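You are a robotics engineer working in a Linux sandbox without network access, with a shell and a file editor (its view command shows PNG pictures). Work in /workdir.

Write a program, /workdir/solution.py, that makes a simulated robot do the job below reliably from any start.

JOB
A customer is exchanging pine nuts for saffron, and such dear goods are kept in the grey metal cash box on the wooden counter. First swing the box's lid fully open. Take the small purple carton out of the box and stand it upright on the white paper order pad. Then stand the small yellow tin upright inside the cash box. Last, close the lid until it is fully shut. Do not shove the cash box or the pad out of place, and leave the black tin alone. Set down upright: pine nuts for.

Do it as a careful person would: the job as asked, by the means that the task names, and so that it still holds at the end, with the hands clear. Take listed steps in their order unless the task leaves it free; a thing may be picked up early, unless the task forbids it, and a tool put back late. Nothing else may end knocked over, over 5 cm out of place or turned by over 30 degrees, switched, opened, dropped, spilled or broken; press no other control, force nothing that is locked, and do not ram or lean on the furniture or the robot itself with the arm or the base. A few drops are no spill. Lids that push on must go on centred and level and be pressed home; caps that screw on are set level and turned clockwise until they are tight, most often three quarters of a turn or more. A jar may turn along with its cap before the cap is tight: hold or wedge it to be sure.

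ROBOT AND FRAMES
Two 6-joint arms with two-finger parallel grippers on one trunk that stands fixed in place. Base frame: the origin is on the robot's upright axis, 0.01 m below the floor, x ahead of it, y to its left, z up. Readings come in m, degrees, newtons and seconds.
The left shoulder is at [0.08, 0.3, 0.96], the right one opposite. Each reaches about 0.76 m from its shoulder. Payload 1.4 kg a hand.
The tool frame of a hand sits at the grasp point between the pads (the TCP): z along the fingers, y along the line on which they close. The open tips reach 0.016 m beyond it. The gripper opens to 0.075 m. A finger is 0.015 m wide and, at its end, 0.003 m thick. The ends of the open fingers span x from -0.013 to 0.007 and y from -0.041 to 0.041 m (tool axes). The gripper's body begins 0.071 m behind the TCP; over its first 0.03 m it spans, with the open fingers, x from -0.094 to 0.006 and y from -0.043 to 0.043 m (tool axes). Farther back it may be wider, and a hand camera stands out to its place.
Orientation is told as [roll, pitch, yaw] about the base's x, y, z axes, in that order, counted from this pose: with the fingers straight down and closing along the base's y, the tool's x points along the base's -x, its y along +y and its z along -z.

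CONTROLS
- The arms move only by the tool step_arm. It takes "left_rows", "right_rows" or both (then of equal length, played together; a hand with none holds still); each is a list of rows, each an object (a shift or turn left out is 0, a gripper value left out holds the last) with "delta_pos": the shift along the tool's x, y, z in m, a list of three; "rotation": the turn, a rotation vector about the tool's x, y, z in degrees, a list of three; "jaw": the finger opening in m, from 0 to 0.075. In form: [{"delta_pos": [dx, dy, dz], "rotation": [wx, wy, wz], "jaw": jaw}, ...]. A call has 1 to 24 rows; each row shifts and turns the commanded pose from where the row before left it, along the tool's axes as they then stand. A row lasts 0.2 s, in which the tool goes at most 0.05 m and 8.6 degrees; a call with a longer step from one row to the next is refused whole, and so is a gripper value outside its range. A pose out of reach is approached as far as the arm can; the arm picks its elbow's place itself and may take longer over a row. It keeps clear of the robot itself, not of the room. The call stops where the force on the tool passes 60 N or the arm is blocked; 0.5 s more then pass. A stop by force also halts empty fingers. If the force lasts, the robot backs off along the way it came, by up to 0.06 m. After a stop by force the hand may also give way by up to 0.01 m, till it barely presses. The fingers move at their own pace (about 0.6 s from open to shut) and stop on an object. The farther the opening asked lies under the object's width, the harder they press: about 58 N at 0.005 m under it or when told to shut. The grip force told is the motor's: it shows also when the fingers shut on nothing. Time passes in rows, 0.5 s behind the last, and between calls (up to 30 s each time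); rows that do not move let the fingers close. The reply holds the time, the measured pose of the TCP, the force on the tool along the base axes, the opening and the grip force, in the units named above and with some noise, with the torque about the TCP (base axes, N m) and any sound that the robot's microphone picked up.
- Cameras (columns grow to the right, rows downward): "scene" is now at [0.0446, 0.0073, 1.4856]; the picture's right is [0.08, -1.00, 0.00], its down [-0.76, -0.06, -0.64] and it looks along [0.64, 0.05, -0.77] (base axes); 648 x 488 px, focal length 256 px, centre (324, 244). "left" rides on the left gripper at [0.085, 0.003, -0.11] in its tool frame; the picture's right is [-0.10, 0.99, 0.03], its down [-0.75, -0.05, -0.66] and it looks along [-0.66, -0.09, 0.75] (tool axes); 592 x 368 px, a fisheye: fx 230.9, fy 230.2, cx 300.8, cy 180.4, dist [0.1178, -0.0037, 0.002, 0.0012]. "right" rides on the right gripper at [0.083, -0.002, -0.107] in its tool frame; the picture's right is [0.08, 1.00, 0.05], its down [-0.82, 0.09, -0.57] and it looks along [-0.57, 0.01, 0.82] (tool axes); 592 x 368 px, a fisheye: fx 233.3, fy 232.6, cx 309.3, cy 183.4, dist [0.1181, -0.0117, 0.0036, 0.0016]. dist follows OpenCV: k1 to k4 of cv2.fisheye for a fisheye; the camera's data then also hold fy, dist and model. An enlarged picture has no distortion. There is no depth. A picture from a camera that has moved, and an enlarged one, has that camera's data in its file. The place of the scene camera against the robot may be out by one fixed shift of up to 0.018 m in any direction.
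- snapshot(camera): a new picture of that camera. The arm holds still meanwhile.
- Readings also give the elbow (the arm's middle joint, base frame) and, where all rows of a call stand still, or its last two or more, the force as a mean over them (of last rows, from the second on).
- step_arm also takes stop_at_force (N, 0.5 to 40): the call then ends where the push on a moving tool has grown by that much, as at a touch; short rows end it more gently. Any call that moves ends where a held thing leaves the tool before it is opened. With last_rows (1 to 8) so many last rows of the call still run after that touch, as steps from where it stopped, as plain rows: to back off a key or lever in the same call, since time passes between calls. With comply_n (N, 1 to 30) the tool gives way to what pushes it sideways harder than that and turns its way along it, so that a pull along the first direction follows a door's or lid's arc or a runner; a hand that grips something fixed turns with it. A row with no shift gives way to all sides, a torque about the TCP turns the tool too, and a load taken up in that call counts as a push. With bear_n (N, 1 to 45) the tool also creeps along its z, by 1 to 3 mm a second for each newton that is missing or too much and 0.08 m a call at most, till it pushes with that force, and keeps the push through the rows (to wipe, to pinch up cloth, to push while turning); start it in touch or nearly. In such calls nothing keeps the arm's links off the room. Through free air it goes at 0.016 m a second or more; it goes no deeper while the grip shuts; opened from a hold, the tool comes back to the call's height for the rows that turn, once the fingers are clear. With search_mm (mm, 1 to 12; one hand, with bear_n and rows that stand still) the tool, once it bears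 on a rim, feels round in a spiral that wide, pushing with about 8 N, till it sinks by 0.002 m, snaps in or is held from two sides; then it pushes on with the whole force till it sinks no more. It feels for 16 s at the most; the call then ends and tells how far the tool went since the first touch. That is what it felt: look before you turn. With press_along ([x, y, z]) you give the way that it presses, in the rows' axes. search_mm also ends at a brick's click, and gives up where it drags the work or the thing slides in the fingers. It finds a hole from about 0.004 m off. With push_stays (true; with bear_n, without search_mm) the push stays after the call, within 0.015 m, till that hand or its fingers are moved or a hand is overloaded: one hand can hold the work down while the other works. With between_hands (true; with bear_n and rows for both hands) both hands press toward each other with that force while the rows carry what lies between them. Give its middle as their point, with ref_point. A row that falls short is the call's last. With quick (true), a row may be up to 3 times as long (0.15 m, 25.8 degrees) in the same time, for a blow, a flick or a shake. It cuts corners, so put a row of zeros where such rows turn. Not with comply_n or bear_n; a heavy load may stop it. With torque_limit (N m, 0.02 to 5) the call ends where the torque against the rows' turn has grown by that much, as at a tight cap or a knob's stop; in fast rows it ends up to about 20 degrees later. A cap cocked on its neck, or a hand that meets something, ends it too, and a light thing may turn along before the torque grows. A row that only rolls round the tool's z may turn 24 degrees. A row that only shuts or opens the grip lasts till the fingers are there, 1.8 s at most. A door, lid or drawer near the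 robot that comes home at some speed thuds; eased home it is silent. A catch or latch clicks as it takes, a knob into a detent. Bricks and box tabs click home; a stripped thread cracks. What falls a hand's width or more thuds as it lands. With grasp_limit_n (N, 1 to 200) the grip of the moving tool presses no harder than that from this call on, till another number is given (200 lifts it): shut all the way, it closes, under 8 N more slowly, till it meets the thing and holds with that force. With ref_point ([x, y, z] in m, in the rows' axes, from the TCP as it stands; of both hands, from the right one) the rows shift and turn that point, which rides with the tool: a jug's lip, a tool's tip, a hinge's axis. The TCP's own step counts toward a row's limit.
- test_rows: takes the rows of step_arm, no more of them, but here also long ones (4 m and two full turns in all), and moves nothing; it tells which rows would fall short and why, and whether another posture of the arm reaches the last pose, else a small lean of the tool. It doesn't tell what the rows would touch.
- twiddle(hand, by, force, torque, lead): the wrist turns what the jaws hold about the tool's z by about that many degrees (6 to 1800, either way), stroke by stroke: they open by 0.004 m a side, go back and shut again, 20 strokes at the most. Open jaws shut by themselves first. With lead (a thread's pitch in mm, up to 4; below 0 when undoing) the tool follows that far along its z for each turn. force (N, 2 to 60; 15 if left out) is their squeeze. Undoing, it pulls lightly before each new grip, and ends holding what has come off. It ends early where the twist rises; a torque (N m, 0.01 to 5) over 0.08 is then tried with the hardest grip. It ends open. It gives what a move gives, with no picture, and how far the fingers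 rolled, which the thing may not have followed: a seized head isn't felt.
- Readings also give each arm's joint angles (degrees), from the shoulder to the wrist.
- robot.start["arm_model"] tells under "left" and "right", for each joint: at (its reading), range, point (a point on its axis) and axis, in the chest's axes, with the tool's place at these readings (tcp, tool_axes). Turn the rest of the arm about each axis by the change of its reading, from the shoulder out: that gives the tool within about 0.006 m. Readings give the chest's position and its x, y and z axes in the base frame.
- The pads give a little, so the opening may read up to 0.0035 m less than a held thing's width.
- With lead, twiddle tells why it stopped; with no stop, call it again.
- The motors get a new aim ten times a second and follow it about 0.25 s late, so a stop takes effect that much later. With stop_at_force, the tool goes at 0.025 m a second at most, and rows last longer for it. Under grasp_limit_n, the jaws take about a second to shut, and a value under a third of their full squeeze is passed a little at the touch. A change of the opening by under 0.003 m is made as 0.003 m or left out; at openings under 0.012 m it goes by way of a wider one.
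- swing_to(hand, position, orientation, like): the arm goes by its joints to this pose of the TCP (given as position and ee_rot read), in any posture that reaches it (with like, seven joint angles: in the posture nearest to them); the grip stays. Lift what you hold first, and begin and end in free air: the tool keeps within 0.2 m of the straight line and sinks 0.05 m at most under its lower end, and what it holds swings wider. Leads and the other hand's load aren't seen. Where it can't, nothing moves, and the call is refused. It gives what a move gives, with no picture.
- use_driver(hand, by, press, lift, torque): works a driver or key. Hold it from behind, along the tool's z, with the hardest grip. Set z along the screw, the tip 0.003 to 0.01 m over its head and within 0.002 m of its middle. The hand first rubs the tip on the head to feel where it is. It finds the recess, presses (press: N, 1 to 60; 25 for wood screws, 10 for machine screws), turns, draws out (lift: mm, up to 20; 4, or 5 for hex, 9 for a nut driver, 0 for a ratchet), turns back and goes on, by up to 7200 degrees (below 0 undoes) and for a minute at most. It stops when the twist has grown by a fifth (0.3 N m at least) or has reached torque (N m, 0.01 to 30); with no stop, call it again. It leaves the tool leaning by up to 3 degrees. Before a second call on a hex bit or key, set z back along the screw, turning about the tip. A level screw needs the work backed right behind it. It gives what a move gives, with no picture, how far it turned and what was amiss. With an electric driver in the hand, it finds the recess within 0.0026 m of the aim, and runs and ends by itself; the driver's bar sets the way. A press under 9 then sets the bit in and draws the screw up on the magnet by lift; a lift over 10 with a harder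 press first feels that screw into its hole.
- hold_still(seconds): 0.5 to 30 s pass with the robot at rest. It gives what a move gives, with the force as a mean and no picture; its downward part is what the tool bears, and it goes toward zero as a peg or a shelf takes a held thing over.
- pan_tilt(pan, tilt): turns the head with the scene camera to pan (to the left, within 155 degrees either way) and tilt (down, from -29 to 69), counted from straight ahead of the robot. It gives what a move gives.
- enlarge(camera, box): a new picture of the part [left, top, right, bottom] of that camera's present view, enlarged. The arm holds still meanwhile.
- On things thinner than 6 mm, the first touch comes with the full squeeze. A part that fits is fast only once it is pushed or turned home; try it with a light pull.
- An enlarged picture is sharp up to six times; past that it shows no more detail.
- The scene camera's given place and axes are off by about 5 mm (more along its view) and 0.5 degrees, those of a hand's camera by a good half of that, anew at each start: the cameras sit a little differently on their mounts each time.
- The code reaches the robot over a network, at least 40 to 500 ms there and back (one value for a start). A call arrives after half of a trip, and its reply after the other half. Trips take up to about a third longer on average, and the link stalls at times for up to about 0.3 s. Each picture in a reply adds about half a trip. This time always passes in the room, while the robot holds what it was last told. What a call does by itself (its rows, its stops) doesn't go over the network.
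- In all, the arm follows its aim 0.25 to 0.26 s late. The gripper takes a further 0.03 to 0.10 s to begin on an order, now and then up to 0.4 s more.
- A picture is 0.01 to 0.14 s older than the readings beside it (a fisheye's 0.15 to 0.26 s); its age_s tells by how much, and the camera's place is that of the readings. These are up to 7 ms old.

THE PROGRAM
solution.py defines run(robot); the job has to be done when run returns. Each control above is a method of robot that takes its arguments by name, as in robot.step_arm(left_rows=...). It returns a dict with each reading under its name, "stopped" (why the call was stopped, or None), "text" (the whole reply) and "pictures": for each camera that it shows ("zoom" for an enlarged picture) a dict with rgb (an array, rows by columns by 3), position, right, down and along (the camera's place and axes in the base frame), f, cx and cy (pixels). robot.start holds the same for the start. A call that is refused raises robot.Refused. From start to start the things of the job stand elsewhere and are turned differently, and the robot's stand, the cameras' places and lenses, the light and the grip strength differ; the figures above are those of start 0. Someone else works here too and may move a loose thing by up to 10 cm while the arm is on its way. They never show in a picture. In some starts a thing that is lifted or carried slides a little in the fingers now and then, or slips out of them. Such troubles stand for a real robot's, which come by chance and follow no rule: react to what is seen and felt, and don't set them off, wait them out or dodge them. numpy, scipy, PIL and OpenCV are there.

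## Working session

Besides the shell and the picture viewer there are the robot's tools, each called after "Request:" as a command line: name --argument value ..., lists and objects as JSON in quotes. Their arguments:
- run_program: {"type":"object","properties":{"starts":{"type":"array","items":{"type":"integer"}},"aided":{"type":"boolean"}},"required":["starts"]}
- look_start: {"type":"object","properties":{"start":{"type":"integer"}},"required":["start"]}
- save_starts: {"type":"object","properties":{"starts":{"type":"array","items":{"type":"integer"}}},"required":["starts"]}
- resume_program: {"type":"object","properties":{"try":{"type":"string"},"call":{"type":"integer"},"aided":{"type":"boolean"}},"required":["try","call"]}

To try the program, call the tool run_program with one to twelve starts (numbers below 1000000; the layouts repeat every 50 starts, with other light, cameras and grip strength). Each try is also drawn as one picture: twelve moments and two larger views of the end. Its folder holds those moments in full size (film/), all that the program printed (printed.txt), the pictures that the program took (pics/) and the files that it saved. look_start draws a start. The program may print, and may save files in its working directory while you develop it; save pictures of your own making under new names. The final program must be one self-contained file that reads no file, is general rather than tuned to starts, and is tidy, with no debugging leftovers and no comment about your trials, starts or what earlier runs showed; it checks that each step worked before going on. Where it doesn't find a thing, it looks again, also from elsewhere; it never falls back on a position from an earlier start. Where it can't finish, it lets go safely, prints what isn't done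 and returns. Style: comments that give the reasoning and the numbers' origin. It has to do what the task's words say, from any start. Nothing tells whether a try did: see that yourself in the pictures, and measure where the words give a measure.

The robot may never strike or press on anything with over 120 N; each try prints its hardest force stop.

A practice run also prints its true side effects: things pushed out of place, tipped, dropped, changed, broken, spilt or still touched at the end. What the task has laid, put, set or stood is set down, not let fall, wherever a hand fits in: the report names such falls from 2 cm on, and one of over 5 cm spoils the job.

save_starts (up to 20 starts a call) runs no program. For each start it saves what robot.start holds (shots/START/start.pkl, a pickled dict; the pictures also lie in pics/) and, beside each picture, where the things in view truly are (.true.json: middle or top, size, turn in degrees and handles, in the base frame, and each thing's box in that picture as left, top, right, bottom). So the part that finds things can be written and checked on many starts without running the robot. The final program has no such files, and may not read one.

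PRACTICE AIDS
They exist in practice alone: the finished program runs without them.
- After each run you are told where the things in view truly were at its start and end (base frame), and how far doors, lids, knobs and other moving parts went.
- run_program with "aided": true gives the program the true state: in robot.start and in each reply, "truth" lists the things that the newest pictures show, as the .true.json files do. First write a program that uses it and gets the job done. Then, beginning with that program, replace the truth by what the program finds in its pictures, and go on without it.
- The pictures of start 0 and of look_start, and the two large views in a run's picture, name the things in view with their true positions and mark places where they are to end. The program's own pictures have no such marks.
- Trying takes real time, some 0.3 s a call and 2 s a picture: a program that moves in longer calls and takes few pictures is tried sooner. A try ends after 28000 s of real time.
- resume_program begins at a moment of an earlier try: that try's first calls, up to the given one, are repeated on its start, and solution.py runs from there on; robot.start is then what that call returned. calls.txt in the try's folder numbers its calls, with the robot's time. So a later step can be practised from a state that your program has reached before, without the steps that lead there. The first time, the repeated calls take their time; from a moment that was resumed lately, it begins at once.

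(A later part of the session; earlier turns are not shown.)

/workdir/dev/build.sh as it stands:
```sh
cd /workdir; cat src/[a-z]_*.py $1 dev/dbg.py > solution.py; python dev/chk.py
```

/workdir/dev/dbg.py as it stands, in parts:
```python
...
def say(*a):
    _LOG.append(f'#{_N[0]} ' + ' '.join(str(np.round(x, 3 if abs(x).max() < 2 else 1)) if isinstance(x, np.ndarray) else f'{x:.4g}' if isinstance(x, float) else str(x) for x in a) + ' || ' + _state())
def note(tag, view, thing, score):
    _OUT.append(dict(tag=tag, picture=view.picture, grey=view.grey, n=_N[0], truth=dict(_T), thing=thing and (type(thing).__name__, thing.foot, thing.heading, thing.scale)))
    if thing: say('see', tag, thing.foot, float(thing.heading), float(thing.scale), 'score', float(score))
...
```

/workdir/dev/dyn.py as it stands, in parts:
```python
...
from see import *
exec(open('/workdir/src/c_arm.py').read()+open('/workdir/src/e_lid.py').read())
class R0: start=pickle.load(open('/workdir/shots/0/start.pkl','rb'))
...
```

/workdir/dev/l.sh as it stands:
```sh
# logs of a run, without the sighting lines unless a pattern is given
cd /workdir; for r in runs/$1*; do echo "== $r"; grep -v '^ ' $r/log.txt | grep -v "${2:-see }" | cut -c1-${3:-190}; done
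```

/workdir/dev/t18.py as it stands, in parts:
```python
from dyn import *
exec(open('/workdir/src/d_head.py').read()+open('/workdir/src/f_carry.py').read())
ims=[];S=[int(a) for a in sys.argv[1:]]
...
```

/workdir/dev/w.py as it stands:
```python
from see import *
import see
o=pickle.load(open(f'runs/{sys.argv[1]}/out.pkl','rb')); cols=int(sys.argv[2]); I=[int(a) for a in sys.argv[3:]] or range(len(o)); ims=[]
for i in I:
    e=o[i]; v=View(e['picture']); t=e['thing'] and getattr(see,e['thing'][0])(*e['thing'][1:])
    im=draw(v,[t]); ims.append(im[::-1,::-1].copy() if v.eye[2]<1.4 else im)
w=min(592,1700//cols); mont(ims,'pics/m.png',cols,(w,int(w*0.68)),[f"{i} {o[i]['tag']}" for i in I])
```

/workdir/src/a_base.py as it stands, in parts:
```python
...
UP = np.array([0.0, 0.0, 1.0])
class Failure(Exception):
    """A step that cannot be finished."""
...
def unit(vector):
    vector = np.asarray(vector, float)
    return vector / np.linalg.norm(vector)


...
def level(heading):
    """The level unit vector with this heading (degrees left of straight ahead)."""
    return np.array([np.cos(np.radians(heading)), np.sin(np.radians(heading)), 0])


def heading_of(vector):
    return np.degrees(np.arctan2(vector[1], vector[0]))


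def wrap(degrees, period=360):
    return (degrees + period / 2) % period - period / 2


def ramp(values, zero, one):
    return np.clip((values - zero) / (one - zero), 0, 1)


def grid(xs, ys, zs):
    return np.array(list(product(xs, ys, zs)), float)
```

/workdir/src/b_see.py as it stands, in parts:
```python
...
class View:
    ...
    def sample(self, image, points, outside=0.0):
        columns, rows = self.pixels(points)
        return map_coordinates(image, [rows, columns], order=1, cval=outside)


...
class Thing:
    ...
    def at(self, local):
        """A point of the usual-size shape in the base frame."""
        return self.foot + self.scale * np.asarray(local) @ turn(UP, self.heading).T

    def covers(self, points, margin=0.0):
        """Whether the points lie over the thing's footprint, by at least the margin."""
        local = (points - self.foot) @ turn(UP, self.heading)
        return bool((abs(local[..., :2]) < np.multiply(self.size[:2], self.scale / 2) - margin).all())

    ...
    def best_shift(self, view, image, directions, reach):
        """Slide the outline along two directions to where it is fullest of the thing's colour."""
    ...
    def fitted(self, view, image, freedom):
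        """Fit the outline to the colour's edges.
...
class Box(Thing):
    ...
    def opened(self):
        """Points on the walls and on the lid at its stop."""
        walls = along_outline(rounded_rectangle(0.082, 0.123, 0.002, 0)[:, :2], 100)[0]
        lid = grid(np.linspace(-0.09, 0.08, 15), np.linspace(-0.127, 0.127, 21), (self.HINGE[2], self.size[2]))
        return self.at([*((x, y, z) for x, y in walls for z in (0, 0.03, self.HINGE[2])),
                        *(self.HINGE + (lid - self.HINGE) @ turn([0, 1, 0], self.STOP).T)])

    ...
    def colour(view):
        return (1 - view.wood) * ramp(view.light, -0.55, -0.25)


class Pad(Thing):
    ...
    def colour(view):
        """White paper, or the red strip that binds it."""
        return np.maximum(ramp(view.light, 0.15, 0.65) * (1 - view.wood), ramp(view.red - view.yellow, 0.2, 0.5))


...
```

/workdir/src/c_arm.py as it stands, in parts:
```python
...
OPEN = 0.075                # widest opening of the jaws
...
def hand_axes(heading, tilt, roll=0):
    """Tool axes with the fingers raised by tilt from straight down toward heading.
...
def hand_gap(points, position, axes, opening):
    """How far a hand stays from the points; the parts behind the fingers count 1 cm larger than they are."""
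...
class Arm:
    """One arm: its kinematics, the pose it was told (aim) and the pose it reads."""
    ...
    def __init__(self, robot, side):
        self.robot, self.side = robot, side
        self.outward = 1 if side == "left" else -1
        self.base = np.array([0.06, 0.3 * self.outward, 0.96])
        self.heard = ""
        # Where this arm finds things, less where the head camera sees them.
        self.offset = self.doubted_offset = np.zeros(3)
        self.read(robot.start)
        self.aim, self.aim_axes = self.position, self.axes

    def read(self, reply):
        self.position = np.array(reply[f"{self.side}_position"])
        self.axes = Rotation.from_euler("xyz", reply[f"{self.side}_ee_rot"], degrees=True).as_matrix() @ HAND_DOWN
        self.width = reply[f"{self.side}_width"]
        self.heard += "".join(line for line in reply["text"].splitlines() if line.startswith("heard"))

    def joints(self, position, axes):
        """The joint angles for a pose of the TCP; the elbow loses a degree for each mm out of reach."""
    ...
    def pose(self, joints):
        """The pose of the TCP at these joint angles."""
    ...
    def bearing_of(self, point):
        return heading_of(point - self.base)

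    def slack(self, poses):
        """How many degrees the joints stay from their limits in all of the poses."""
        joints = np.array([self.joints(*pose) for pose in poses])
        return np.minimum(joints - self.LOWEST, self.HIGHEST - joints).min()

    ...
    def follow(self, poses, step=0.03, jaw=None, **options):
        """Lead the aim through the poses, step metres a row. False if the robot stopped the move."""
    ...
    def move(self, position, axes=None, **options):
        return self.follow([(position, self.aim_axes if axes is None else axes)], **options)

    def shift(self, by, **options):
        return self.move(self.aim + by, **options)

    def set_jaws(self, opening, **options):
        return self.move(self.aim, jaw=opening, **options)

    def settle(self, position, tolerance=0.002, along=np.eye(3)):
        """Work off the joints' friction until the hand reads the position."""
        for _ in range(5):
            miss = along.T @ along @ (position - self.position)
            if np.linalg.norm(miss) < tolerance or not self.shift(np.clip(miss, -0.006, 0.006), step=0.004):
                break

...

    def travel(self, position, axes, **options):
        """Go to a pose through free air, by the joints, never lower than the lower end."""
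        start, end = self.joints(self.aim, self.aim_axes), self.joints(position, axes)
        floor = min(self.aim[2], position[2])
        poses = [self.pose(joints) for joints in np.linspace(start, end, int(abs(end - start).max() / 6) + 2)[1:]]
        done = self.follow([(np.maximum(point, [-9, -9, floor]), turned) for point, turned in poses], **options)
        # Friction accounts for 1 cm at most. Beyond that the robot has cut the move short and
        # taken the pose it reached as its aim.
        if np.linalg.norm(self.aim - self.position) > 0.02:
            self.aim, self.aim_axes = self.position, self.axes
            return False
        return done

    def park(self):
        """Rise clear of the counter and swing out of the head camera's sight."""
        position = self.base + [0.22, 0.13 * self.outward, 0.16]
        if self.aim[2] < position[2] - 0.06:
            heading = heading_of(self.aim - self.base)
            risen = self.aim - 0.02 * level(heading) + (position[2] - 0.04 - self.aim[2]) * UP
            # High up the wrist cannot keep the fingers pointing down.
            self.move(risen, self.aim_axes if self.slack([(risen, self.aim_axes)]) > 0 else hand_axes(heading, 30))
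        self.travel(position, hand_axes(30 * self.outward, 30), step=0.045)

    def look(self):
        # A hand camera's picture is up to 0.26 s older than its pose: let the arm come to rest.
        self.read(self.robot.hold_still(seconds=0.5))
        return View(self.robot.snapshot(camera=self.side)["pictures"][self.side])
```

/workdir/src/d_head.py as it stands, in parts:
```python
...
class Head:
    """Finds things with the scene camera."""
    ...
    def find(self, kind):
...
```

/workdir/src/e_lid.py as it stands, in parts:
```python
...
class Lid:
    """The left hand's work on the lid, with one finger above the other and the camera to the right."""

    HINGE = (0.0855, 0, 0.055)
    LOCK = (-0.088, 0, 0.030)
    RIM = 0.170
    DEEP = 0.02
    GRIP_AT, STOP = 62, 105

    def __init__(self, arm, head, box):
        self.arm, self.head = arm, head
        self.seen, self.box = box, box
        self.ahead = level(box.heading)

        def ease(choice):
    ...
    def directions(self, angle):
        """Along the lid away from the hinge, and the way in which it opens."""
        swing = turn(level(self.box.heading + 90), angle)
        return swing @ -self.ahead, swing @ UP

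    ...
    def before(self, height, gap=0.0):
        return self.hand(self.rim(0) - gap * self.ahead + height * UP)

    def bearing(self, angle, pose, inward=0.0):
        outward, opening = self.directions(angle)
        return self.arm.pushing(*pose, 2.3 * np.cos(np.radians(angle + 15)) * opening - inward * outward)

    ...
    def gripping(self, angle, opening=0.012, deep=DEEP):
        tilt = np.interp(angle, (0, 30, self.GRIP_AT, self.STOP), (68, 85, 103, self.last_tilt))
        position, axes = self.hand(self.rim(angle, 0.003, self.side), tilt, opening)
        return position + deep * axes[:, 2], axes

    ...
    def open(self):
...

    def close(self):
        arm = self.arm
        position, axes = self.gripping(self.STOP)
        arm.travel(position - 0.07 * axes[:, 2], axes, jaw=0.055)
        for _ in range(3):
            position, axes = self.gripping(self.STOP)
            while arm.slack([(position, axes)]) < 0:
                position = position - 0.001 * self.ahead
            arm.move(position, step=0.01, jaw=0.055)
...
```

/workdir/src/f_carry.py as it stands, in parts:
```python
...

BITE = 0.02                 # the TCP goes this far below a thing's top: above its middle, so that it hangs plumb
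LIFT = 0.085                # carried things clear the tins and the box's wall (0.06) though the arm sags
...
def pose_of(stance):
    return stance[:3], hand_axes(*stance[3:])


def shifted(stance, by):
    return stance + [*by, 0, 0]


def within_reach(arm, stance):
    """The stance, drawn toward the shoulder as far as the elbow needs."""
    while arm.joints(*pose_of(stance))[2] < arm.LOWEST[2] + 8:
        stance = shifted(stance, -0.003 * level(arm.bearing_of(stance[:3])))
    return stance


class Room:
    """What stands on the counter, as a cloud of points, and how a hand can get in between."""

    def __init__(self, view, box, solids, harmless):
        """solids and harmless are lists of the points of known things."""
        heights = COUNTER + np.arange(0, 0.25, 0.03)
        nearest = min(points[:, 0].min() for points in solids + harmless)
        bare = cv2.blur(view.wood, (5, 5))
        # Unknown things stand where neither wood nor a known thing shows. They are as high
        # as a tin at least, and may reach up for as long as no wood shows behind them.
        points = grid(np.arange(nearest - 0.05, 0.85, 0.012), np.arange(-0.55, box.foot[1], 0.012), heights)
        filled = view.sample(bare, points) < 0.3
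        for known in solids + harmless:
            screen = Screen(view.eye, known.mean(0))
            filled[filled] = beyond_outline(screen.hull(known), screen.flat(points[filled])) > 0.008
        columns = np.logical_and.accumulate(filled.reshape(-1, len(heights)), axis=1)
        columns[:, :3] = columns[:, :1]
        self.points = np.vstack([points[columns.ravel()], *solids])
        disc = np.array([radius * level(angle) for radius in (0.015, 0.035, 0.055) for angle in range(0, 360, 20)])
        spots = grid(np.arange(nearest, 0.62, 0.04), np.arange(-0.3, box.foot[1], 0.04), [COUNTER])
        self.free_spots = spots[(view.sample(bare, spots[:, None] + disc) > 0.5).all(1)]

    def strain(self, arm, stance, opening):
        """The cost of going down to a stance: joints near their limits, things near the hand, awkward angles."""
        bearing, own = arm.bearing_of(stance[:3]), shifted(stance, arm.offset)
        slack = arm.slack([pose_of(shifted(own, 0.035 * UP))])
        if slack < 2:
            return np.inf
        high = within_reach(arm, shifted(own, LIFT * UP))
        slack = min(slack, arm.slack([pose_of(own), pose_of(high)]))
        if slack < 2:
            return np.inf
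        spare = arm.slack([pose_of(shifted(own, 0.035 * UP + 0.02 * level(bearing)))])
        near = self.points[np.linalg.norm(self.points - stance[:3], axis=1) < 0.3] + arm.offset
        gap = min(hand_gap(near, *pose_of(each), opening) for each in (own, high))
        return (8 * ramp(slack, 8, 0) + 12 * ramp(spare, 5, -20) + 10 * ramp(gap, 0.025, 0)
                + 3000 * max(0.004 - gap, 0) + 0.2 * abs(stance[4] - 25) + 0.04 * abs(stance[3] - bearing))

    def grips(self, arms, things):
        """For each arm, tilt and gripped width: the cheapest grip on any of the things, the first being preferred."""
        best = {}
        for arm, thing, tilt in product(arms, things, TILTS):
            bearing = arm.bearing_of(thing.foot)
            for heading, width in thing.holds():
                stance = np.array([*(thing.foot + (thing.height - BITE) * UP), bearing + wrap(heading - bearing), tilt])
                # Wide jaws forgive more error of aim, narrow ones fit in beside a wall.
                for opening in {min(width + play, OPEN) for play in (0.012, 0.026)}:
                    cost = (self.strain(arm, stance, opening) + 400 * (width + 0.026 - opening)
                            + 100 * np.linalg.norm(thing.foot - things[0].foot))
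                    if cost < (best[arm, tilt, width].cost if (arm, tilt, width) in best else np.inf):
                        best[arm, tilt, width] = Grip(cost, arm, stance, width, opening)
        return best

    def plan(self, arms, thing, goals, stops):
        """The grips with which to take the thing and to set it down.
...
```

View /workdir/pics/m.png

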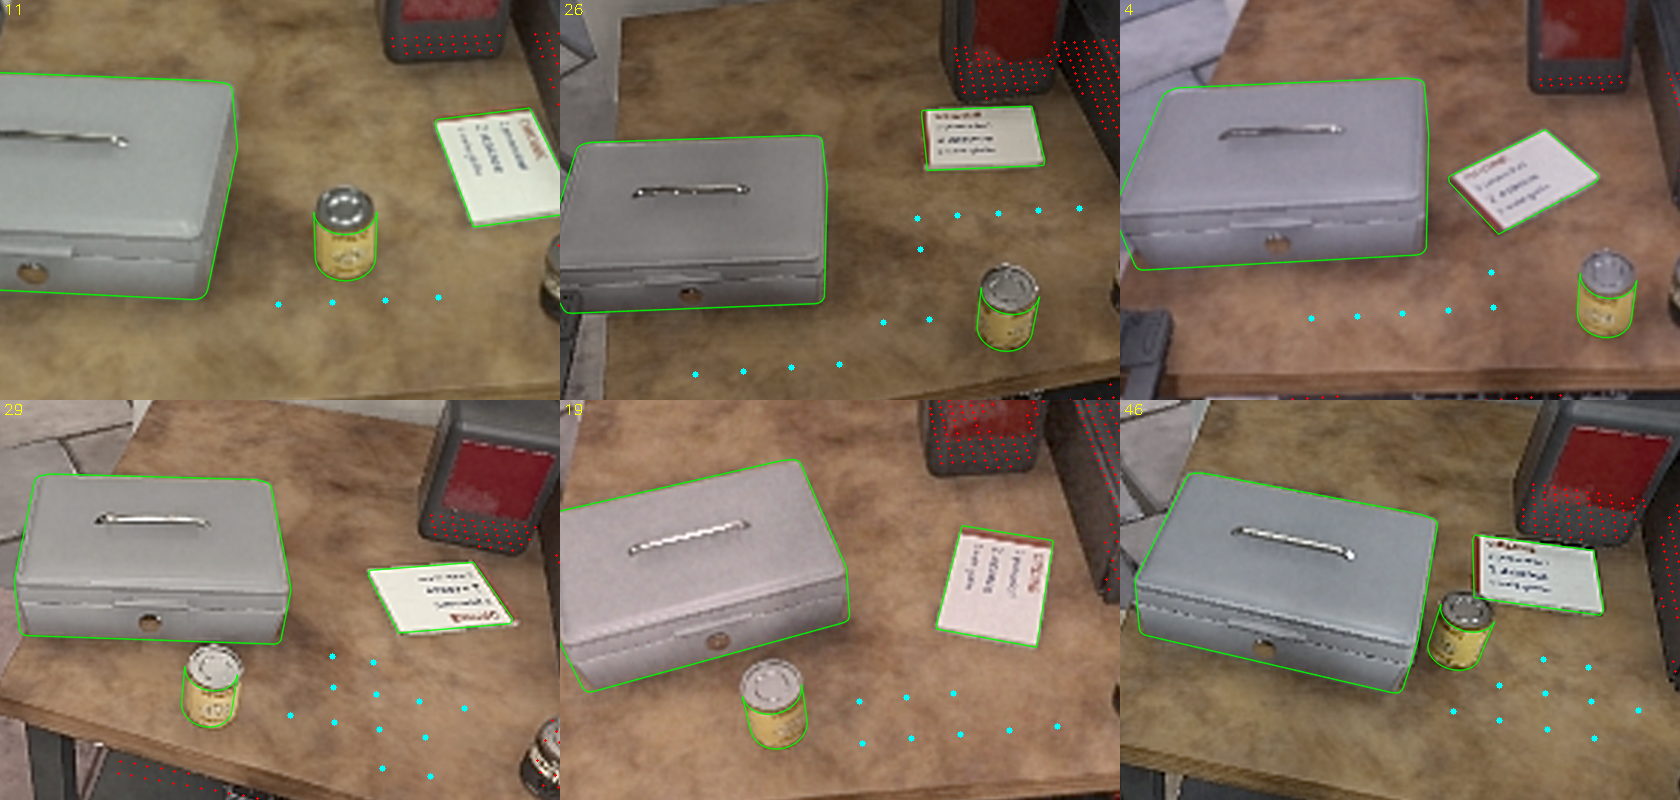

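```bash
cd /workdir; python - <<'E'
p='src/f_carry.py'; s=open(p).read()
s=s.replace("bare = cv2.blur(view.wood, (5, 5))","bare = cv2.blur(view.wood * ramp(view.light, -1.1, -0.7), (5, 5))").replace("view.sample(bare, points) < 0.3","view.sample(bare, points) < 0.45")
s=s.replace("np.arange(nearest, 0.62, 0.04)","np.arange(nearest - 0.06, 0.62, 0.04)").replace("0.035 * UP","0.025 * UP").replace("BITE = 0.02 ","BITE = 0.022")
s=s.replace('''                stance = np.array([*(thing.foot + (thing.height - BITE) * UP), bearing + wrap(heading - bearing), tilt])
''','''                stance = grip_stance(thing, bearing + wrap(heading - bearing), tilt)
''').replace('''def within_reach''','''def grip_stance(thing, heading, tilt):
    """The fingers reach 4 mm past the thing's axis, so that a short aim still grips it."""
    return np.array([*(thing.foot + (thing.height - BITE) * UP + 0.004 * level(heading)), heading, tilt])


def within_reach''')
s=s.rstrip('\n')+'''

    def go(self, arm, end, **options):
        """Move through the air to a stance, drawing the hand in on the way as far as keeps it clear."""
        heading, fingers = heading_of(np.cross(arm.aim_axes[:, 1], UP)), arm.aim_axes[:, 2]
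        start = np.array([*arm.aim, heading, heading_of((-fingers[2], fingers @ level(heading)))])

        def path(pulls):
            corners = [start, *(shifted(stance, -pull * level(arm.bearing_of(stance[:3])))
                                for stance, pull in zip((start, end), pulls)), end]
            return [within_reach(arm, stance) for first, second in zip(corners, corners[1:])
                    for stance in np.linspace(first, second, 1 + int(np.ceil(
                        max(abs(second - first) / [0.02, 0.02, 0.02, 7, 7]))))[1:]]

        def risk(stances):
            poses = [pose_of(stance) for stance in stances]
            gaps = np.array([hand_gap(self.points + arm.offset, *pose, OPEN) for pose in poses])
            return (np.maximum(1 - gaps / 0.04, 0) ** 2).sum() + 0.01 * len(poses) + max(-arm.slack(poses), 0) * 100

        stances = min(map(path, product((0, 0.05, 0.1, 0.16), repeat=2)), key=risk)
        say("go", len(stances), risk(stances))
        return arm.follow([pose_of(stance) for stance in stances], **options)


class Errand:
    """Takes one thing with one hand and stands it elsewhere."""

    def __init__(self, room, thing, take, put):
        self.room, self.thing, self.take, self.put, self.arm = room, thing, take, put, take.arm

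    def do(self):
        arm = self.arm
        if self.pick_up():
            self.set_down()
        self.room.go(arm, arm.home, jaw=OPEN)

    def sight(self, expected, reach):
        """Where the hand's camera sees the thing, or None."""
        view = self.arm.look()
        image = expected.colour(view)
        score, seen = expected.best_shift(view, image, np.array([level(self.take.stance[3] + 90), UP]), reach)
        seen, share = seen.fitted(view, image, (0.02, 0.02, 0.02, 2, 0.01))
        note("hand", view, seen, share)
        say("sight", (seen.foot - expected.foot) * 1000, seen.heading - expected.heading, score, share)
        return type(seen)(seen.foot, expected.heading, expected.scale) if score > 0.2 and share > 0.15 else None

    def over(self, thing, height):
        return shifted(grip_stance(thing, *self.take.stance[3:]), height * UP)

    def rise(self, stance):
        """Go straight up from where the hand is, as far as the reach lets it."""
        arm = self.arm
        low = np.array([*arm.aim[:2], arm.position[2], *stance[3:]])
        return arm.follow([pose_of(within_reach(arm, shifted(low, height * UP)))
                           for height in np.linspace(0.01, LIFT + 0.01, 6)], step=0.01)

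    def pick_up(self):
        """False if it has to be planned anew."""
        arm, take = self.arm, self.take
        seen = self.thing.moved(arm.offset)
        self.room.go(arm, self.over(seen, LIFT), jaw=take.opening)
        seen = self.sight(seen, 0.045)
        if seen is None:
            return False
        # A large difference from the head's view means that the thing has been moved, unless it repeats.
        offset = seen.foot - self.thing.foot
        surprise = min(np.linalg.norm((offset - known)[:2]) for known in (arm.offset, arm.doubted_offset))
        arm.doubted_offset = offset
        say("offset", offset * 1000)
        if surprise > 0.028:
            return False
        arm.offset = offset
        if arm.slack([pose_of(shifted(grip.stance, offset + 0.02 * UP)) for grip in (take, self.put)]) < 0:
            return False
        across = level(take.stance[3] + 90)
        # The jaws open only some mm wider than the carton is long; if a tip lands on it, try to either side.
        for aside in (0, 0.003, -0.003, 0.006, -0.006):
            arm.move(*pose_of(within_reach(arm, self.over(seen, 0.052))), step=0.01)
            seen = self.sight(seen, 0.02)
            if seen is None:
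                return False
            target = self.over(seen, 0)[:3] + aside * across
            arm.settle(target, 0.001, across[None])
            if arm.lower(target, steer=0.6):
                break
        else:
            self.rise(take.stance)
            return False
        arm.offset = seen.foot - self.thing.foot
        say("down", (arm.position - target) * 1000)
        note("down", arm.look(), seen, 0)
        arm.set_jaws(0, grasp_limit_n=seen.squeeze)
        say("gripped", arm.width, take.width)
        if abs(arm.width - take.width) > 0.009:
            arm.set_jaws(take.opening)
            self.rise(take.stance)
            return False
        return self.rise(take.stance) and self.holding()

    def holding(self):
        say("holding", self.arm.width)
        return self.arm.width > self.take.width - 0.012

    def set_down(self):
        arm = self.arm
        stance = shifted(self.put.stance, arm.offset)
        self.room.go(arm, shifted(stance, (LIFT + 0.01) * UP))
        if not self.holding():
            return
        arm.follow([pose_of(within_reach(arm, shifted(stance, height * UP))) for height in (0.06, 0.035)], step=0.01)
        if arm.lower(stance[:3] + 0.015 * UP, steer=0.6):
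            arm.lower(stance[:3] - 0.03 * UP)
        say("standing", (arm.position - stance[:3]) * 1000)
        arm.shift(0.005 * UP)
        arm.set_jaws(self.put.opening)
        say("released")
        self.rise(stance)
        say("risen")


'''
open(p,'w').write(s)

p='src/c_arm.py'; s=open(p).read()
a=s.index('    def settle'); b=s.index('    def travel')
s=s[:a]+'''    def settle(self, position, tolerance, along):
        """Work off the joints' friction until the hand reads the position along some directions."""
        for _ in range(10):
            miss = along.T @ along @ (position - self.position)
            distance = np.linalg.norm(miss)
            if distance < tolerance or not self.shift(unit(miss) * np.clip(distance, 1.8 * tolerance, 0.006)):
                break

    def reachable(self, position, axes, spare=2):
        """The position, drawn toward the shoulder until the elbow has some degrees to spare."""
        while self.joints(position, axes)[2] < self.LOWEST[2] + spare:
            position = position - 0.001 * level(self.bearing_of(position))
        return position

    def lower(self, target, steer=0.0):
        """Creep down to the target's height; False if the hand is held up before.

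        The force reading drowns in the joints' friction, but the position is
        steady to 0.1 mm: at a touch the hand stays behind its aim, and 8 mm of
        that press with 1 to 2 N.
        """
        least = self.position[2] - self.aim[2]
        lags = [least]
        while self.position[2] > target[2] + 0.002:
            step = np.clip(steer * (target - self.position), -0.004, 0.004) * [1, 1, 0] - 0.004 * UP
            moved = self.move(self.reachable(self.aim + step, self.aim_axes))
            lag = self.position[2] - self.aim[2]
            lags.append(lag)
            if not moved or lag - least > 0.012:
                say("held up", np.array(lags) * 1000)
                return False
            least = min(least, lag)
        say("lowered", np.array(lags) * 1000)
        return True

'''+s[b:]
s=s.replace('''        self.heard = ""
        # Where''','''        self.home = np.array([*(self.base + [0.22, 0.13 * self.outward, 0.16]), 30 * self.outward, 30])
        self.heard = ""
        # Where''')
s=s.replace("position = self.base + [0.22, 0.13 * self.outward, 0.16]","position = self.home[:3]").replace("hand_axes(30 * self.outward, 30), step","hand_axes(*self.home[3:]), step")
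open(p,'w').write(s)

p='src/f_carry.py'; s=open(p).read()
a=s.index('def within_reach'); b=s.index('class Room')
s=s[:a]+'''def within_reach(arm, stance):
    return np.array([*arm.reachable(*pose_of(stance)), *stance[3:]])


'''+s[b:]
open(p,'w').write(s)

p='src/e_lid.py'; s=open(p).read()
a=s.index('    def close')
s=s[:a]+'''    def pinch(self):
        """Take the open lid by its front wall, at the lip if the arm reaches that far."""
        arm = self.arm

        def ease(choice):
            self.skew, self.side, self.last_tilt = choice
            return (3 * min(arm.slack([self.gripping(angle) for angle in (6, 62, 105)]), 3)
                    - 0.3 * abs(self.skew + 5) - 300 * self.side - 0.8 * self.last_tilt)

        self.skew, self.side, self.last_tilt = max(
            product((15, 5, -5, -15, -25), (0, 0.02, 0.05, 0.09), (78, 84, 90, 96)), key=ease)
        say("pinch plan", self.skew, self.side, self.last_tilt, arm.slack([self.gripping(105)]))
        position, axes = self.gripping(self.STOP)
        arm.travel(arm.reachable(position - 0.07 * axes[:, 2], axes), axes, jaw=0.055)
        for _ in range(3):
            position, axes = self.gripping(self.STOP)
            arm.move(arm.reachable(position, axes, 0), step=0.01, jaw=0.055)
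            say("there", (arm.position - position) * 1000)
            arm.set_jaws(0, grasp_limit_n=9)
            say("pinched", arm.width, (arm.position - position) * 1000)
            note("pinch", arm.look(), None, 0)
            if arm.width > 0.001:
                self.box = self.box.moved((arm.position - position) * UP)
                return True
            arm.set_jaws(0.055)
            self.box = self.box.moved(0.012 * self.ahead)
        return False

    def let_down(self):
        arm = self.arm
        for angles in ((95, 90), (85, 80, 75), (70, 65, 60)):
            if not arm.follow([(arm.reachable(*pose, 0), pose[1]) for pose in map(self.gripping, angles)], step=0.008):
                return
            say("pull", angles[-1], (arm.position - arm.aim) * 1000, arm.width)
        for opening in (0.035, 0.055, OPEN):
            arm.move(*self.gripping(58, opening), jaw=opening, step=0.008)
        say("opened")
        for angles in ((55, 50, 45), (40, 35, 30), (25, 20, 15), (10, 7, 5)):
            arm.follow([self.bearing(angle, self.gripping(angle, OPEN)) for angle in angles], step=0.01)
            say("lower", angles[-1], (arm.position - arm.aim) * 1000, arm.heard)
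        note("low", arm.look(), None, 0)
        for deep in (0.005, -0.005, -0.015, -0.025, -0.045):
            arm.move(*self.bearing(5, self.gripping(5, OPEN, deep)), step=0.005)
            say("out", deep, arm.heard)

    def close(self):
        arm = self.arm
        arm.heard = ""
        if self.pinch():
            self.let_down()
        arm.park()


'''
s=s.replace("(68, 85, 103, self.last_tilt)","(53, 82, 103, self.last_tilt)").replace("DEEP = 0.02","DEEP = 0.017")
open(p,'w').write(s)
E
cat > src/g_job.py <<'E'
# ---------------------------------------------------------------- the job

class Job:
    def __init__(self, robot):
        self.left, self.right, self.head = Arm(robot, "left"), Arm(robot, "right"), Head(robot)
        self.lid = None

    def bring(self, kind, goals, arrived):
        """Carry a thing, in several legs if need be, until the head camera sees that it has arrived."""
        for _ in range(8):
            self.head.look()
            box, pad = self.lid.seen, self.pad
            things = {each: self.head.find(each) for each in (Tin, Carton)}
            thing = things.pop(kind)
            if arrived(thing):
                return
            room = Room(self.head.view, box, [box.opened(), *(other.corners() for other in things.values())],
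                        [pad.corners(), thing.corners()])
            stops = [*room.free_spots, *box.at(grid((-0.01, -0.03), (-0.04, -0.065), [0.004]))]
            cost, take, put = room.plan((self.left, self.right), thing, goals, stops)
            say("plan", room.info, cost, take and (take.arm.side, take.width), take and take.stance, put and put.stance)
            if cost > 150:
                raise Failure(f"no hand can bring the {kind.name} to its place")
            Errand(room, thing, take, put).do()
        raise Failure(f"the {kind.name} does not get to its place")

    def do(self):
        self.right.park()
        self.left.park()
        self.head.look()
        box = self.head.find(Box)
        pad = self.pad = self.head.find(Pad)
        lid = self.lid = Lid(self.left, self.head, box)
        lid.open()
        box = lid.seen
        nearer = -level(self.right.bearing_of(pad.foot))
        self.bring(Carton, [pad.foot + pad.height * UP + by * nearer for by in (0, 0.012, 0.024)],
                   lambda carton: pad.covers(carton.foot, 0.015))
        self.bring(Tin, box.at(grid((-0.005, -0.025), (0, -0.03, -0.06), [0.004])),
                   lambda tin: box.covers(tin.foot, 0.015))
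        lid.close()


def run(robot):
    Job(robot).do()


E
sh dev/build.sh
```

```text
(no output)
```

Request:
run_program --starts '[1,2]' --aided true

```text
start 1: the program ran to its end; ended at 238 s after 185 calls; force stops 0; side effects: none; picture: runs/030_start1/film.png
truly, at the start (base frame, m): cash box lid middle [0.527, 0.048, 0.977], turned to -0.0 degrees (shut 0.0, open 105.0); saffron carton middle [0.509, 0.046, 0.929], turned 96.0 degrees; order pad middle [0.62, -0.232, 0.901], turned -168.0 degrees; pine nut tin middle [0.396, -0.221, 0.926], turned 134.0 degrees; pepper tin middle [0.419, -0.331, 0.926], turned 69.0 degrees; cash box middle [0.53, 0.048, 0.924], turned -84.0 degrees; cash register void key middle [0.648, -0.371, 1.065], slid to -0.0 (shut 0.0, open 0.004); cash register drawer middle [0.665, -0.521, 0.931], slid to 0.0 (shut 0.0, open 0.24); cash register drawer release key middle [0.651, -0.423, 1.065], slid to -0.0 (shut 0.0, open 0.004); cash register total key middle [0.657, -0.527, 1.065], slid to -0.0 (shut 0.0, open 0.004); cash register bag key middle [0.698, -0.369, 1.065], slid to -0.0 (shut 0.0, open 0.004); cash register juice key middle [0.701, -0.42, 1.065], slid to -0.0 (shut 0.0, open 0.004)
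truly, at the end (base frame, m): cash box lid middle [0.528, 0.048, 0.977], turned to -0.0 degrees (shut 0.0, open 105.0); saffron carton middle [0.619, -0.224, 0.933], turned 90.0 degrees; order pad middle [0.621, -0.232, 0.901], turned -168.0 degrees; pine nut tin middle [0.514, 0.008, 0.93], turned 163.0 degrees; pepper tin middle [0.419, -0.331, 0.926], turned 69.0 degrees; cash register drawer release key middle [0.651, -0.423, 1.065], slid to -0.0 (shut 0.0, open 0.004); cash register void key middle [0.648, -0.371, 1.065], slid to -0.0 (shut 0.0, open 0.004); cash register total key middle [0.657, -0.527, 1.065], slid to -0.0 (shut 0.0, open 0.004); cash register juice key middle [0.701, -0.42, 1.065], slid to -0.0 (shut 0.0, open 0.004); cash register bag key middle [0.698, -0.369, 1.065], slid to -0.0 (shut 0.0, open 0.004); cash register chestnuts key middle [0.704, -0.472, 1.065], slid to -0.0 (shut 0.0, open 0.004); cash register drawer middle [0.665, -0.521, 0.931], slid to 0.0 (shut 0.0, open 0.24); cash register parsley key middle [0.707, -0.524, 1.065], slid to -0.0 (shut 0.0, open 0.004)
truly, parts that move: cash box lid turns from 0 (shut) to 105 (open) degrees: -0 at the start, -0 to 105 on the way, -0 at the end; cash register void key slides from 0 (shut) to 4 (open) mm: -0 at the start, -0 to -0 on the way, -0 at the end; cash register drawer slides from 0 (shut) to 240 (open) mm: 0 at the start, 0 to 0 on the way, 0 at the end; cash register drawer release key slides from 0 (shut) to 4 (open) mm: -0 at the start, -0 to -0 on the way, -0 at the end; cash register total key slides from 0 (shut) to 4 (open) mm: -0 at the start, -0 to -0 on the way, -0 at the end; cash register bag key slides from 0 (shut) to 4 (open) mm: -0 at the start, -0 to -0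 on the way, -0 at the end; cash register juice key slides from 0 (shut) to 4 (open) mm: -0 at the start, -0 to -0 on the way, -0 at the end; cash register chestnuts key slides from 0 (shut) to 4 (open) mm: -0 at the start, -0 to -0 on the way, -0 at the end

start 2: the program ran to its end; ended at 306 s after 223 calls; force stops 0; side effects: none; picture: runs/030_start2/film.png
truly, at the start (base frame, m): cash box lid middle [0.603, 0.167, 0.987], turned to -0.0 degrees (shut 0.0, open 105.0); saffron carton middle [0.584, 0.171, 0.941], turned 78.0 degrees; order pad middle [0.576, -0.146, 0.91], turned 11.0 degrees; pine nut tin middle [0.411, -0.099, 0.936], turned 180.0 degrees; pepper tin middle [0.43, -0.199, 0.936], turned 132.0 degrees; cash box middle [0.605, 0.167, 0.934], turned -102.0 degrees; cash register drawer middle [0.647, -0.448, 0.941], slid to 0.0 (shut 0.0, open 0.24); cash register void key middle [0.648, -0.298, 1.075], slid to -0.0 (shut 0.0, open 0.004); cash register drawer release key middle [0.645, -0.35, 1.075], slid to -0.0 (shut 0.0, open 0.004); cash register total key middle [0.638, -0.454, 1.075], slid to -0.0 (shut 0.0, open 0.004); cash register bag key middle [0.698, -0.301, 1.075], slid to -0.0 (shut 0.0, open 0.004); cash register juice key middle [0.695, -0.353, 1.075], slid to -0.0 (shut 0.0, open 0.004); cash register chestnuts key middle [0.692, -0.405, 1.075], slid to -0.0 (shut 0.0, open 0.004)
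truly, at the end (base frame, m): cash box lid middle [0.597, 0.169, 0.987], turned to -0.0 degrees (shut 0.0, open 105.0); saffron carton middle [0.58, -0.15, 0.944], turned -4.0 degrees; order pad middle [0.576, -0.146, 0.91], turned 11.0 degrees; pine nut tin middle [0.579, 0.179, 0.94], turned -178.0 degrees; pepper tin middle [0.43, -0.199, 0.936], turned 132.0 degrees; cash register total key middle [0.638, -0.454, 1.075], slid to -0.0 (shut 0.0, open 0.004); cash register drawer release key middle [0.645, -0.35, 1.075], slid to -0.0 (shut 0.0, open 0.004); cash register void key middle [0.648, -0.298, 1.075], slid to -0.0 (shut 0.0, open 0.004); cash register drawer middle [0.647, -0.448, 0.941], slid to 0.0 (shut 0.0, open 0.24); cash register parsley key middle [0.688, -0.457, 1.075], slid to -0.0 (shut 0.0, open 0.004); cash register chestnuts key middle [0.692, -0.405, 1.075], slid to -0.0 (shut 0.0, open 0.004); cash register juice key middle [0.695, -0.353, 1.075], slid to -0.0 (shut 0.0, open 0.004); cash register bag key middle [0.698, -0.301, 1.075], slid to -0.0 (shut 0.0, open 0.004)
truly, parts that move: cash box lid turns from 0 (shut) to 105 (open) degrees: -0 at the start, -0 to 105 on the way, -0 at the end; cash register drawer slides from 0 (shut) to 240 (open) mm: 0 at the start, 0 to 0 on the way, 0 at the end; cash register void key slides from 0 (shut) to 4 (open) mm: -0 at the start, -0 to -0 on the way, -0 at the end; cash register drawer release key slides from 0 (shut) to 4 (open) mm: -0 at the start, -0 to -0 on the way, -0 at the end; cash register total key slides from 0 (shut) to 4 (open) mm: -0 at the start, -0 to -0 on the way, -0 at the end; cash register bag key slides from 0 (shut) to 4 (open) mm: -0 at the start, -0 to -0 on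 the way, -0 at the end; cash register juice key slides from 0 (shut) to 4 (open) mm: -0 at the start, -0 to -0 on the way, -0 at the end; cash register chestnuts key slides from 0 (shut) to 4 (open) mm: -0 at the start, -0 to -0 on the way, -0 at the end
```

```bash
cd /workdir; sh dev/l.sh 030 'arc \|lock\| go ' 230 | sed 's/lid 105.0 box [-0-9,]* y[-0-9]* t0//; s/  */ /g'; python dev/w.py 030_start2 5 5 6 7 8 9 11 12 13 14 17 19 20 21 22
```

```text
== runs/030_start1
#7 see cash box [0.524 0.062 0.9 ] 5.698 1.021 score 0.7833 || lid -0.0 box 0,0 y0 t0 carton [0.509, 0.046, 0.929] t0 y96 tin [0.396, -0.221, 0.926] t0 y134
#8 see order pad [ 0.616 -0.213 0.9 ] -77.77 0.9409 score 0.975 || lid -0.0 box 0,0 y0 t0
#8 lid plan -5 0 80 || lid -0.0 box 0,0 y0 t0
#43 touched 3.2 [ 7.4 0.3 -0.8] || lid -0.0 box 3,-1 y0 t0 carton [0.512, 0.045, 0.929] t0 y96
#46 touch height -0.02118 || lid -0.0 box 3,-1 y0 t0
#49 FLICK 0.13 -0.03458 0.06062 [ -5.7 -0.9 -10.6] || lid 19.4 box 2,-1 y0 t0 carton [0.511, 0.045, 0.929] t0 y96
#61 pushed [3.3 0. 0. ] || 
#64 see yellow tin [ 0.392 -0.202 0.9 ] 0 0.9888 score 0.9 || 
#65 see purple carton [0.51 0.06 0.9 ] 6.562 0.9298 score 0.9833 || 
#65 plan direct 25 25.15 ('right', np.float64(0.061369878745123084)) [ 0.5 0.1 0.9 6.6 50. ] [ 0.6 -0.2 0.9 -0. 50. ] || 
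#69 see hand [0.514 0.051 0.909] 5.858 0.9297 score 0.6167 || 
#69 sight [ 3.6 -9.3 9.1] -0.7042 0.712 0.6167 || 
#69 offset [ 3.6 -9.3 9.1] || 
#72 see hand [0.515 0.048 0.91 ] 6.245 0.9298 score 0.6167 || 
#72 sight [ 1.7 -2.5 0.4] -0.3175 0.6487 0.6167 || 
#85 lowered [-7.5 -5.8 -8.5 -5.7 -4.8 -5.2 -5.8 -6. -6.1 -5.1 -5.8 -3.5 -3.3] || 
#85 down [0.063 0.174 0.271] || 
#87 see down [0.515 0.048 0.91 ] 6.562 0.9298 score 0 || 
#88 gripped 0.062 0.06137 || 
#89 holding 0.062 || carton [0.51, 0.045, 1.024] t0 y96
#90 holding 0.062 || carton [0.614, -0.225, 1.034] t1 y89
#95 lowered [-13.2 -11.9 -6.3 -6. -5.2] || carton [0.617, -0.224, 0.954] t2 y90
#103 held up [-5.2 -3.4 -2.5 -1.1 -0.7 0.9 0.6 3.2 6.8] || carton [0.619, -0.224, 0.934] t1 y90
#103 standing [ 2.3 0.7 -6.2] || 
#105 released || carton [0.619, -0.224, 0.933] t0 y90
#106 risen || 
#110 see yellow tin [ 0.392 -0.202 0.9 ] 0 0.9878 score 0.9 || 
#111 see purple carton [ 0.621 -0.207 0.9 ] -0.6699 0.925 score 0.7833 || 
#114 see yellow tin [ 0.392 -0.202 0.9 ] 0 0.9881 score 0.9 || 
#115 see purple carton [ 0.621 -0.207 0.9 ] -0.6882 0.9251 score 0.7917 || 
#115 plan direct 17 17.34 ('right', np.float64(0.04545328986126773)) [ 0.4 -0.2 0.9 0. 39. ] [ 0.5 0. 0.9 30. 39. ] || 
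#118 see hand [ 0.398 -0.22 0.904] 0 0.9883 score 0.5083 || 
#118 sight [ 0.2 -6.5 -6. ] 0 0.5966 0.5083 || 
#118 offset [ 5.5 -18.3 3.5] || 
#121 see hand [ 0.399 -0.221 0.9 ] 0 0.9881 score 0.85 || 
#121 sight [ 1.7 -1.1 -3.5] 0 0.8223 0.85 || 
#137 lowered [1. 3.9 3.6 3.7 3.8 3.5 3.2 3.3 3.8 4.2 4.3 4.2 3.9 3.9 4.8 4.3] || 
#137 down [-0.862 0.377 -0.215] || 
#139 see down [ 0.399 -0.221 0.9 ] 0 0.9881 score 0 || 
#140 gripped 0.0429 0.04545 || tin [0.396, -0.222, 0.926] t0 y134
#141 holding 0.0429 || tin [0.395, -0.222, 1.014] t1 y134
#142 holding 0.0429 || tin [0.512, 0.003, 1.025] t0 y163
#146 lowered [-8.6 -9.3 -8.8 -9.5] || tin [0.511, 0.004, 0.94] t2 y163
#152 held up [-9.5 -9.1 -8.5 -7.2 -3.2 0.4 4.3] || tin [0.516, 0.008, 0.93] t1 y163
#152 standing [4.8 3.7 3.3] || 
#154 released || tin [0.516, 0.008, 0.93] t0 y163
#155 risen || 
#159 see yellow tin [0.514 0.023 0.9 ] 0 0.9666 score 0.8583 || 
#160 see purple carton [ 0.621 -0.207 0.9 ] -0.6559 0.925 score 0.7917 || 
#160 pinch plan -5 0 78 22.53 || 
#163 there [-3.3 -1.6 6. ] || 
#164 pinched 0.0129 [-3.6 -1.5 2.3] || 
#167 pull 90 [ 2.4 -2.4 0.1] 0.0125 || lid 92.8 box 2,-1 y0 t0
#168 pull 75 [ 2.4 -3.3 1.7] 0.0125 || lid 78.5 box 2,-1 y0 t0
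#169 pull 60 [ 1. -3.3 3.8] 0.0133 || lid 64.0 box 2,-1 y0 t0
#172 opened || lid 50.0 box 2,-1 y0 t0
#173 lower 45 [ 2.9 -3.5 -22.2] || lid 38.4 box 2,-1 y0 t0
#174 lower 30 [ 2.7 0.9 -29.2] || lid 25.9 box 1,0 y0 t0 tin [0.515, 0.008, 0.93] t0 y163
#175 lower 15 [ -4.6 5.8 -24.6] || lid 15.3 box 1,0 y0 t0 tin [0.514, 0.008, 0.93] t0 y163
#176 lower 5 [ -8. 8.2 -19.8] || lid 7.8 box 1,0 y0 t0
#179 out 0.005 || lid 8.0 box 1,0 y0 t0
#180 out -0.005 || lid 9.1 box 1,0 y0 t0
#181 out -0.015 || lid 9.1 box 1,0 y0 t0
#182 !! None ['heard: click'] || lid -0.0 box 1,0 y0 t0
#182 out -0.025 heard: click || lid -0.0 box 1,0 y0 t0
#183 out -0.045 heard: click || lid -0.0 box 1,0 y0 t0
#185 end || lid -0.0 box 1,0 y0 t0
== runs/030_start2
#7 see cash box [0.598 0.175 0.9 ] -12.36 1.053 score 0.6667 || lid -0.0 box 0,0 y0 t0 carton [0.584, 0.171, 0.941] t0 y78 tin [0.411, -0.099, 0.936] t0 y180
#8 see order pad [ 0.575 -0.144 0.9 ] -78.85 0.9769 score 1 || lid -0.0 box 0,0 y0 t0
#8 lid plan -5 0 80 || lid -0.0 box 0,0 y0 t0
#47 touched 4.8 [19.2 -3.8 2.9] || lid -0.0 box 5,-2 y0 t0 carton [0.589, 0.17, 0.941] t0 y78
#50 touch height -0.01081 || lid -0.0 box 5,-2 y0 t0
#53 FLICK 0.13 -0.03121 0.06009 [ -4.7 -0.7 -13.6] || lid 17.8 box 3,-1 y0 t0 carton [0.587, 0.171, 0.941] t0 y78
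#65 pushed [5. 0. 0.] || 
#68 see yellow tin [ 0.404 -0.096 0.9 ] 0 1.01 score 0.8417 || 
#69 see purple carton [0.586 0.178 0.9 ] -12.22 0.997 score 1 || 
#69 plan direct 57 48.9 ('left', np.float64(0.06580221234327026)) [ 0.6 0.2 0.9 -12.2 39. ] [ 0.4 -0. 0.9 -90. 39. ] || 
#72 see hand [0.586 0.168 0.907] -11.4 0.9969 score 0.75 || 
#72 sight [ -0.1 -10.2 6.7] 0.8173 0.8387 0.75 || 
#72 offset [ -0.1 -10.2 6.7] || 
#75 see hand [0.586 0.168 0.907] -11.26 0.997 score 0.9667 || 
#75 sight [0.819 0.137 0.182] 0.9552 0.9198 0.9667 || 
#88 lowered [1. 4. 8.8 5.9 6.6 4.5 4.4 3.2 1. 2.6 2.2 1.5 3.2 1. ] || 
#88 down [-0.599 0.501 0.86 ] || 
#90 see down [0.586 0.168 0.907] -12.22 0.997 score 0 || 
#91 gripped 0.0654 0.0658 || carton [0.587, 0.17, 0.941] t0 y77
#92 holding 0.0654 || carton [0.583, 0.171, 1.034] t1 y77
#93 holding 0.0654 || carton [0.441, -0.028, 1.033] t4 y0
#97 lowered [-10.9 -7.7 -7.9 -6.9] || carton [0.441, -0.031, 0.953] t3 y-1
#104 held up [-6.9 -8.8 -8.9 -9.9 -7.2 -3.4 0.8 4.8] || carton [0.44, -0.031, 0.938] t3 y-1
#104 standing [-0.802 0.035 -0.24 ] || 
#106 released || carton [0.441, -0.033, 0.936] t0 y-1
#107 risen || 
#111 see yellow tin [ 0.404 -0.096 0.9 ] 0 1.009 score 0.7833 || 
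#112 see purple carton [ 0.434 -0.029 0.9 ] -90.43 0.9983 score 0.975 || 
#112 plan direct 25 24.8 ('right', np.float64(0.034939112451626)) [ 0.4 -0. 0.9 -0.4 32. ] [ 0.6 -0.1 0.9 -0. 32. ] || 
#115 see hand [ 0.444 -0.033 0.904] -87.05 0.9979 score 0.9 || 
#115 sight [ 9.8 -4.3 3.8] 3.381 0.7839 0.9 || 
#115 offset [ 9.8 -4.3 3.8] || 
#118 see hand [ 0.445 -0.035 0.903] -87.5 0.9983 score 0.9333 || 
#118 sight [ 1.188 -1.668 -0.504] 2.926 0.9396 0.9333 || 
#134 lowered [0. 4.3 4.9 3. 2. 1. 2.7 1.7 0.4 1.8 1. 1.6 3. 3.2 1.9] || 
#134 down [-0.233 -0.831 -1.59 ] || 
#136 see down [ 0.445 -0.035 0.903] -90.43 0.9983 score 0 || 
#137 gripped 0.0346 0.03494 || carton [0.44, -0.036, 0.936] t0 y-4
#138 holding 0.0346 || carton [0.438, -0.038, 1.03] t0 y-4
#139 holding 0.0346 || carton [0.546, -0.161, 1.041] t5 y-4
#143 lowered [ -2.2 -2.9 -5.4 -10.6] || carton [0.58, -0.15, 0.958] t3 y-4
#149 held up [-10.6 -11.7 -11.5 -10.6 -6.6 -2.8 1.3] || carton [0.58, -0.15, 0.947] t4 y-4
#149 standing [-0.362 -0.15 0.295] || 
#151 released || carton [0.58, -0.15, 0.944] t0 y-4
#152 risen || 
#156 see yellow tin [ 0.404 -0.096 0.9 ] 0 1.01 score 0.8083 || 
#157 see purple carton [ 0.584 -0.15 0.9 ] -94.46 1.005 score 0.7333 || 
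#160 see yellow tin [ 0.404 -0.096 0.9 ] 0 1.006 score 0.825 || 
#161 see purple carton [ 0.584 -0.15 0.9 ] -94.38 1.005 score 0.725 || 
#161 plan direct 13 12.58 ('left', np.float64(0.04629804111563352)) [ 0.4 -0.1 0.9 -15. 39. ] [ 0.6 0.2 0.9 -15. 39. ] || 
#165 see hand [ 0.409 -0.099 0.907] 0 1.006 score 0.475 || 
#165 sight [ 4.4 7. -0. ] 0 0.5998 0.475 || 
#165 offset [ 5. -3.1 6.9] || 
#168 see hand [ 0.411 -0.097 0.908] 0 1.006 score 0.7667 || 
#168 sight [2.1 2.2 0.9] 0 0.7534 0.7667 || 
#180 lowered [-6.8 -4.5 -4.4 -5.9 -5.3 -6.4 -6.2 -5.5 -5.5 -6. -5.4 -5.4] || 
#180 down [ 0.043 -0.254 1.718] || 
#182 see down [ 0.411 -0.097 0.908] 0 1.006 score 0 || 
#183 gripped 0.0433 0.0463 || 
#184 holding 0.0433 || tin [0.41, -0.099, 1.011] t1 y180
#185 holding 0.0433 || tin [0.584, 0.179, 1.018] t1 y-180
#191 held up [-10.2 -6.6 -6.3 -4.3 -0.4 3.5] || tin [0.589, 0.178, 0.94] t1 y-180
#191 standing [ 2. -0.8 18.5] || 
#193 released || tin [0.589, 0.178, 0.94] t0 y-180
#194 risen || 
#198 see yellow tin [0.586 0.185 0.9 ] 1.245e-25 0.9962 score 0.8917 || 
#199 see purple carton [ 0.584 -0.15 0.9 ] -94.43 1.006 score 0.7333 || 
#199 pinch plan 5 0 78 13.69 || 
#202 there [-2.4 0.2 5.1] || 
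#203 pinched 0.0148 [-3.3 0.5 0.5] || 
#206 pull 90 [ 1.51 -0.111 1.829] 0.0141 || lid 91.7 box 3,-1 y0 t0
#207 pull 75 [0.5 0.4 4.3] 0.0125 || lid 76.6 box 3,-1 y0 t0
#208 pull 60 [0.4 0.4 6.7] 0.0125 || lid 62.1 box 3,-1 y0 t0
#211 opened || lid 50.5 box 3,-1 y0 t0
#212 lower 45 [ 3. -0.1 -25.8] || lid 36.2 box 3,-1 y0 t0
#213 lower 30 [ 1.7 -1. -32. ] || lid 24.5 box -3,1 y1 t0 tin [0.582, 0.179, 0.94] t0 y-178
#214 lower 15 [ -6.4 -0.6 -28.1] || lid 14.1 box -6,1 y2 t0 tin [0.58, 0.179, 0.94] t0 y-178
#215 lower 5 [-10.6 0.3 -20.3] || lid 7.3 box -6,1 y2 t0
#218 out 0.005 || lid 8.2 box -6,1 y2 t0
#219 out -0.005 || lid 8.8 box -6,1 y2 t0
#220 out -0.015 || lid 8.9 box -6,1 y2 t0 tin [0.579, 0.179, 0.94] t0 y-178
#221 out -0.025 || lid 8.9 box -6,1 y2 t0
#222 !! None ['heard: click'] || lid -0.0 box -6,1 y2 t0
#222 out -0.045 heard: click || lid -0.0 box -6,1 y2 t0
#223 end || lid -0.0 box -6,1 y2 t0
```

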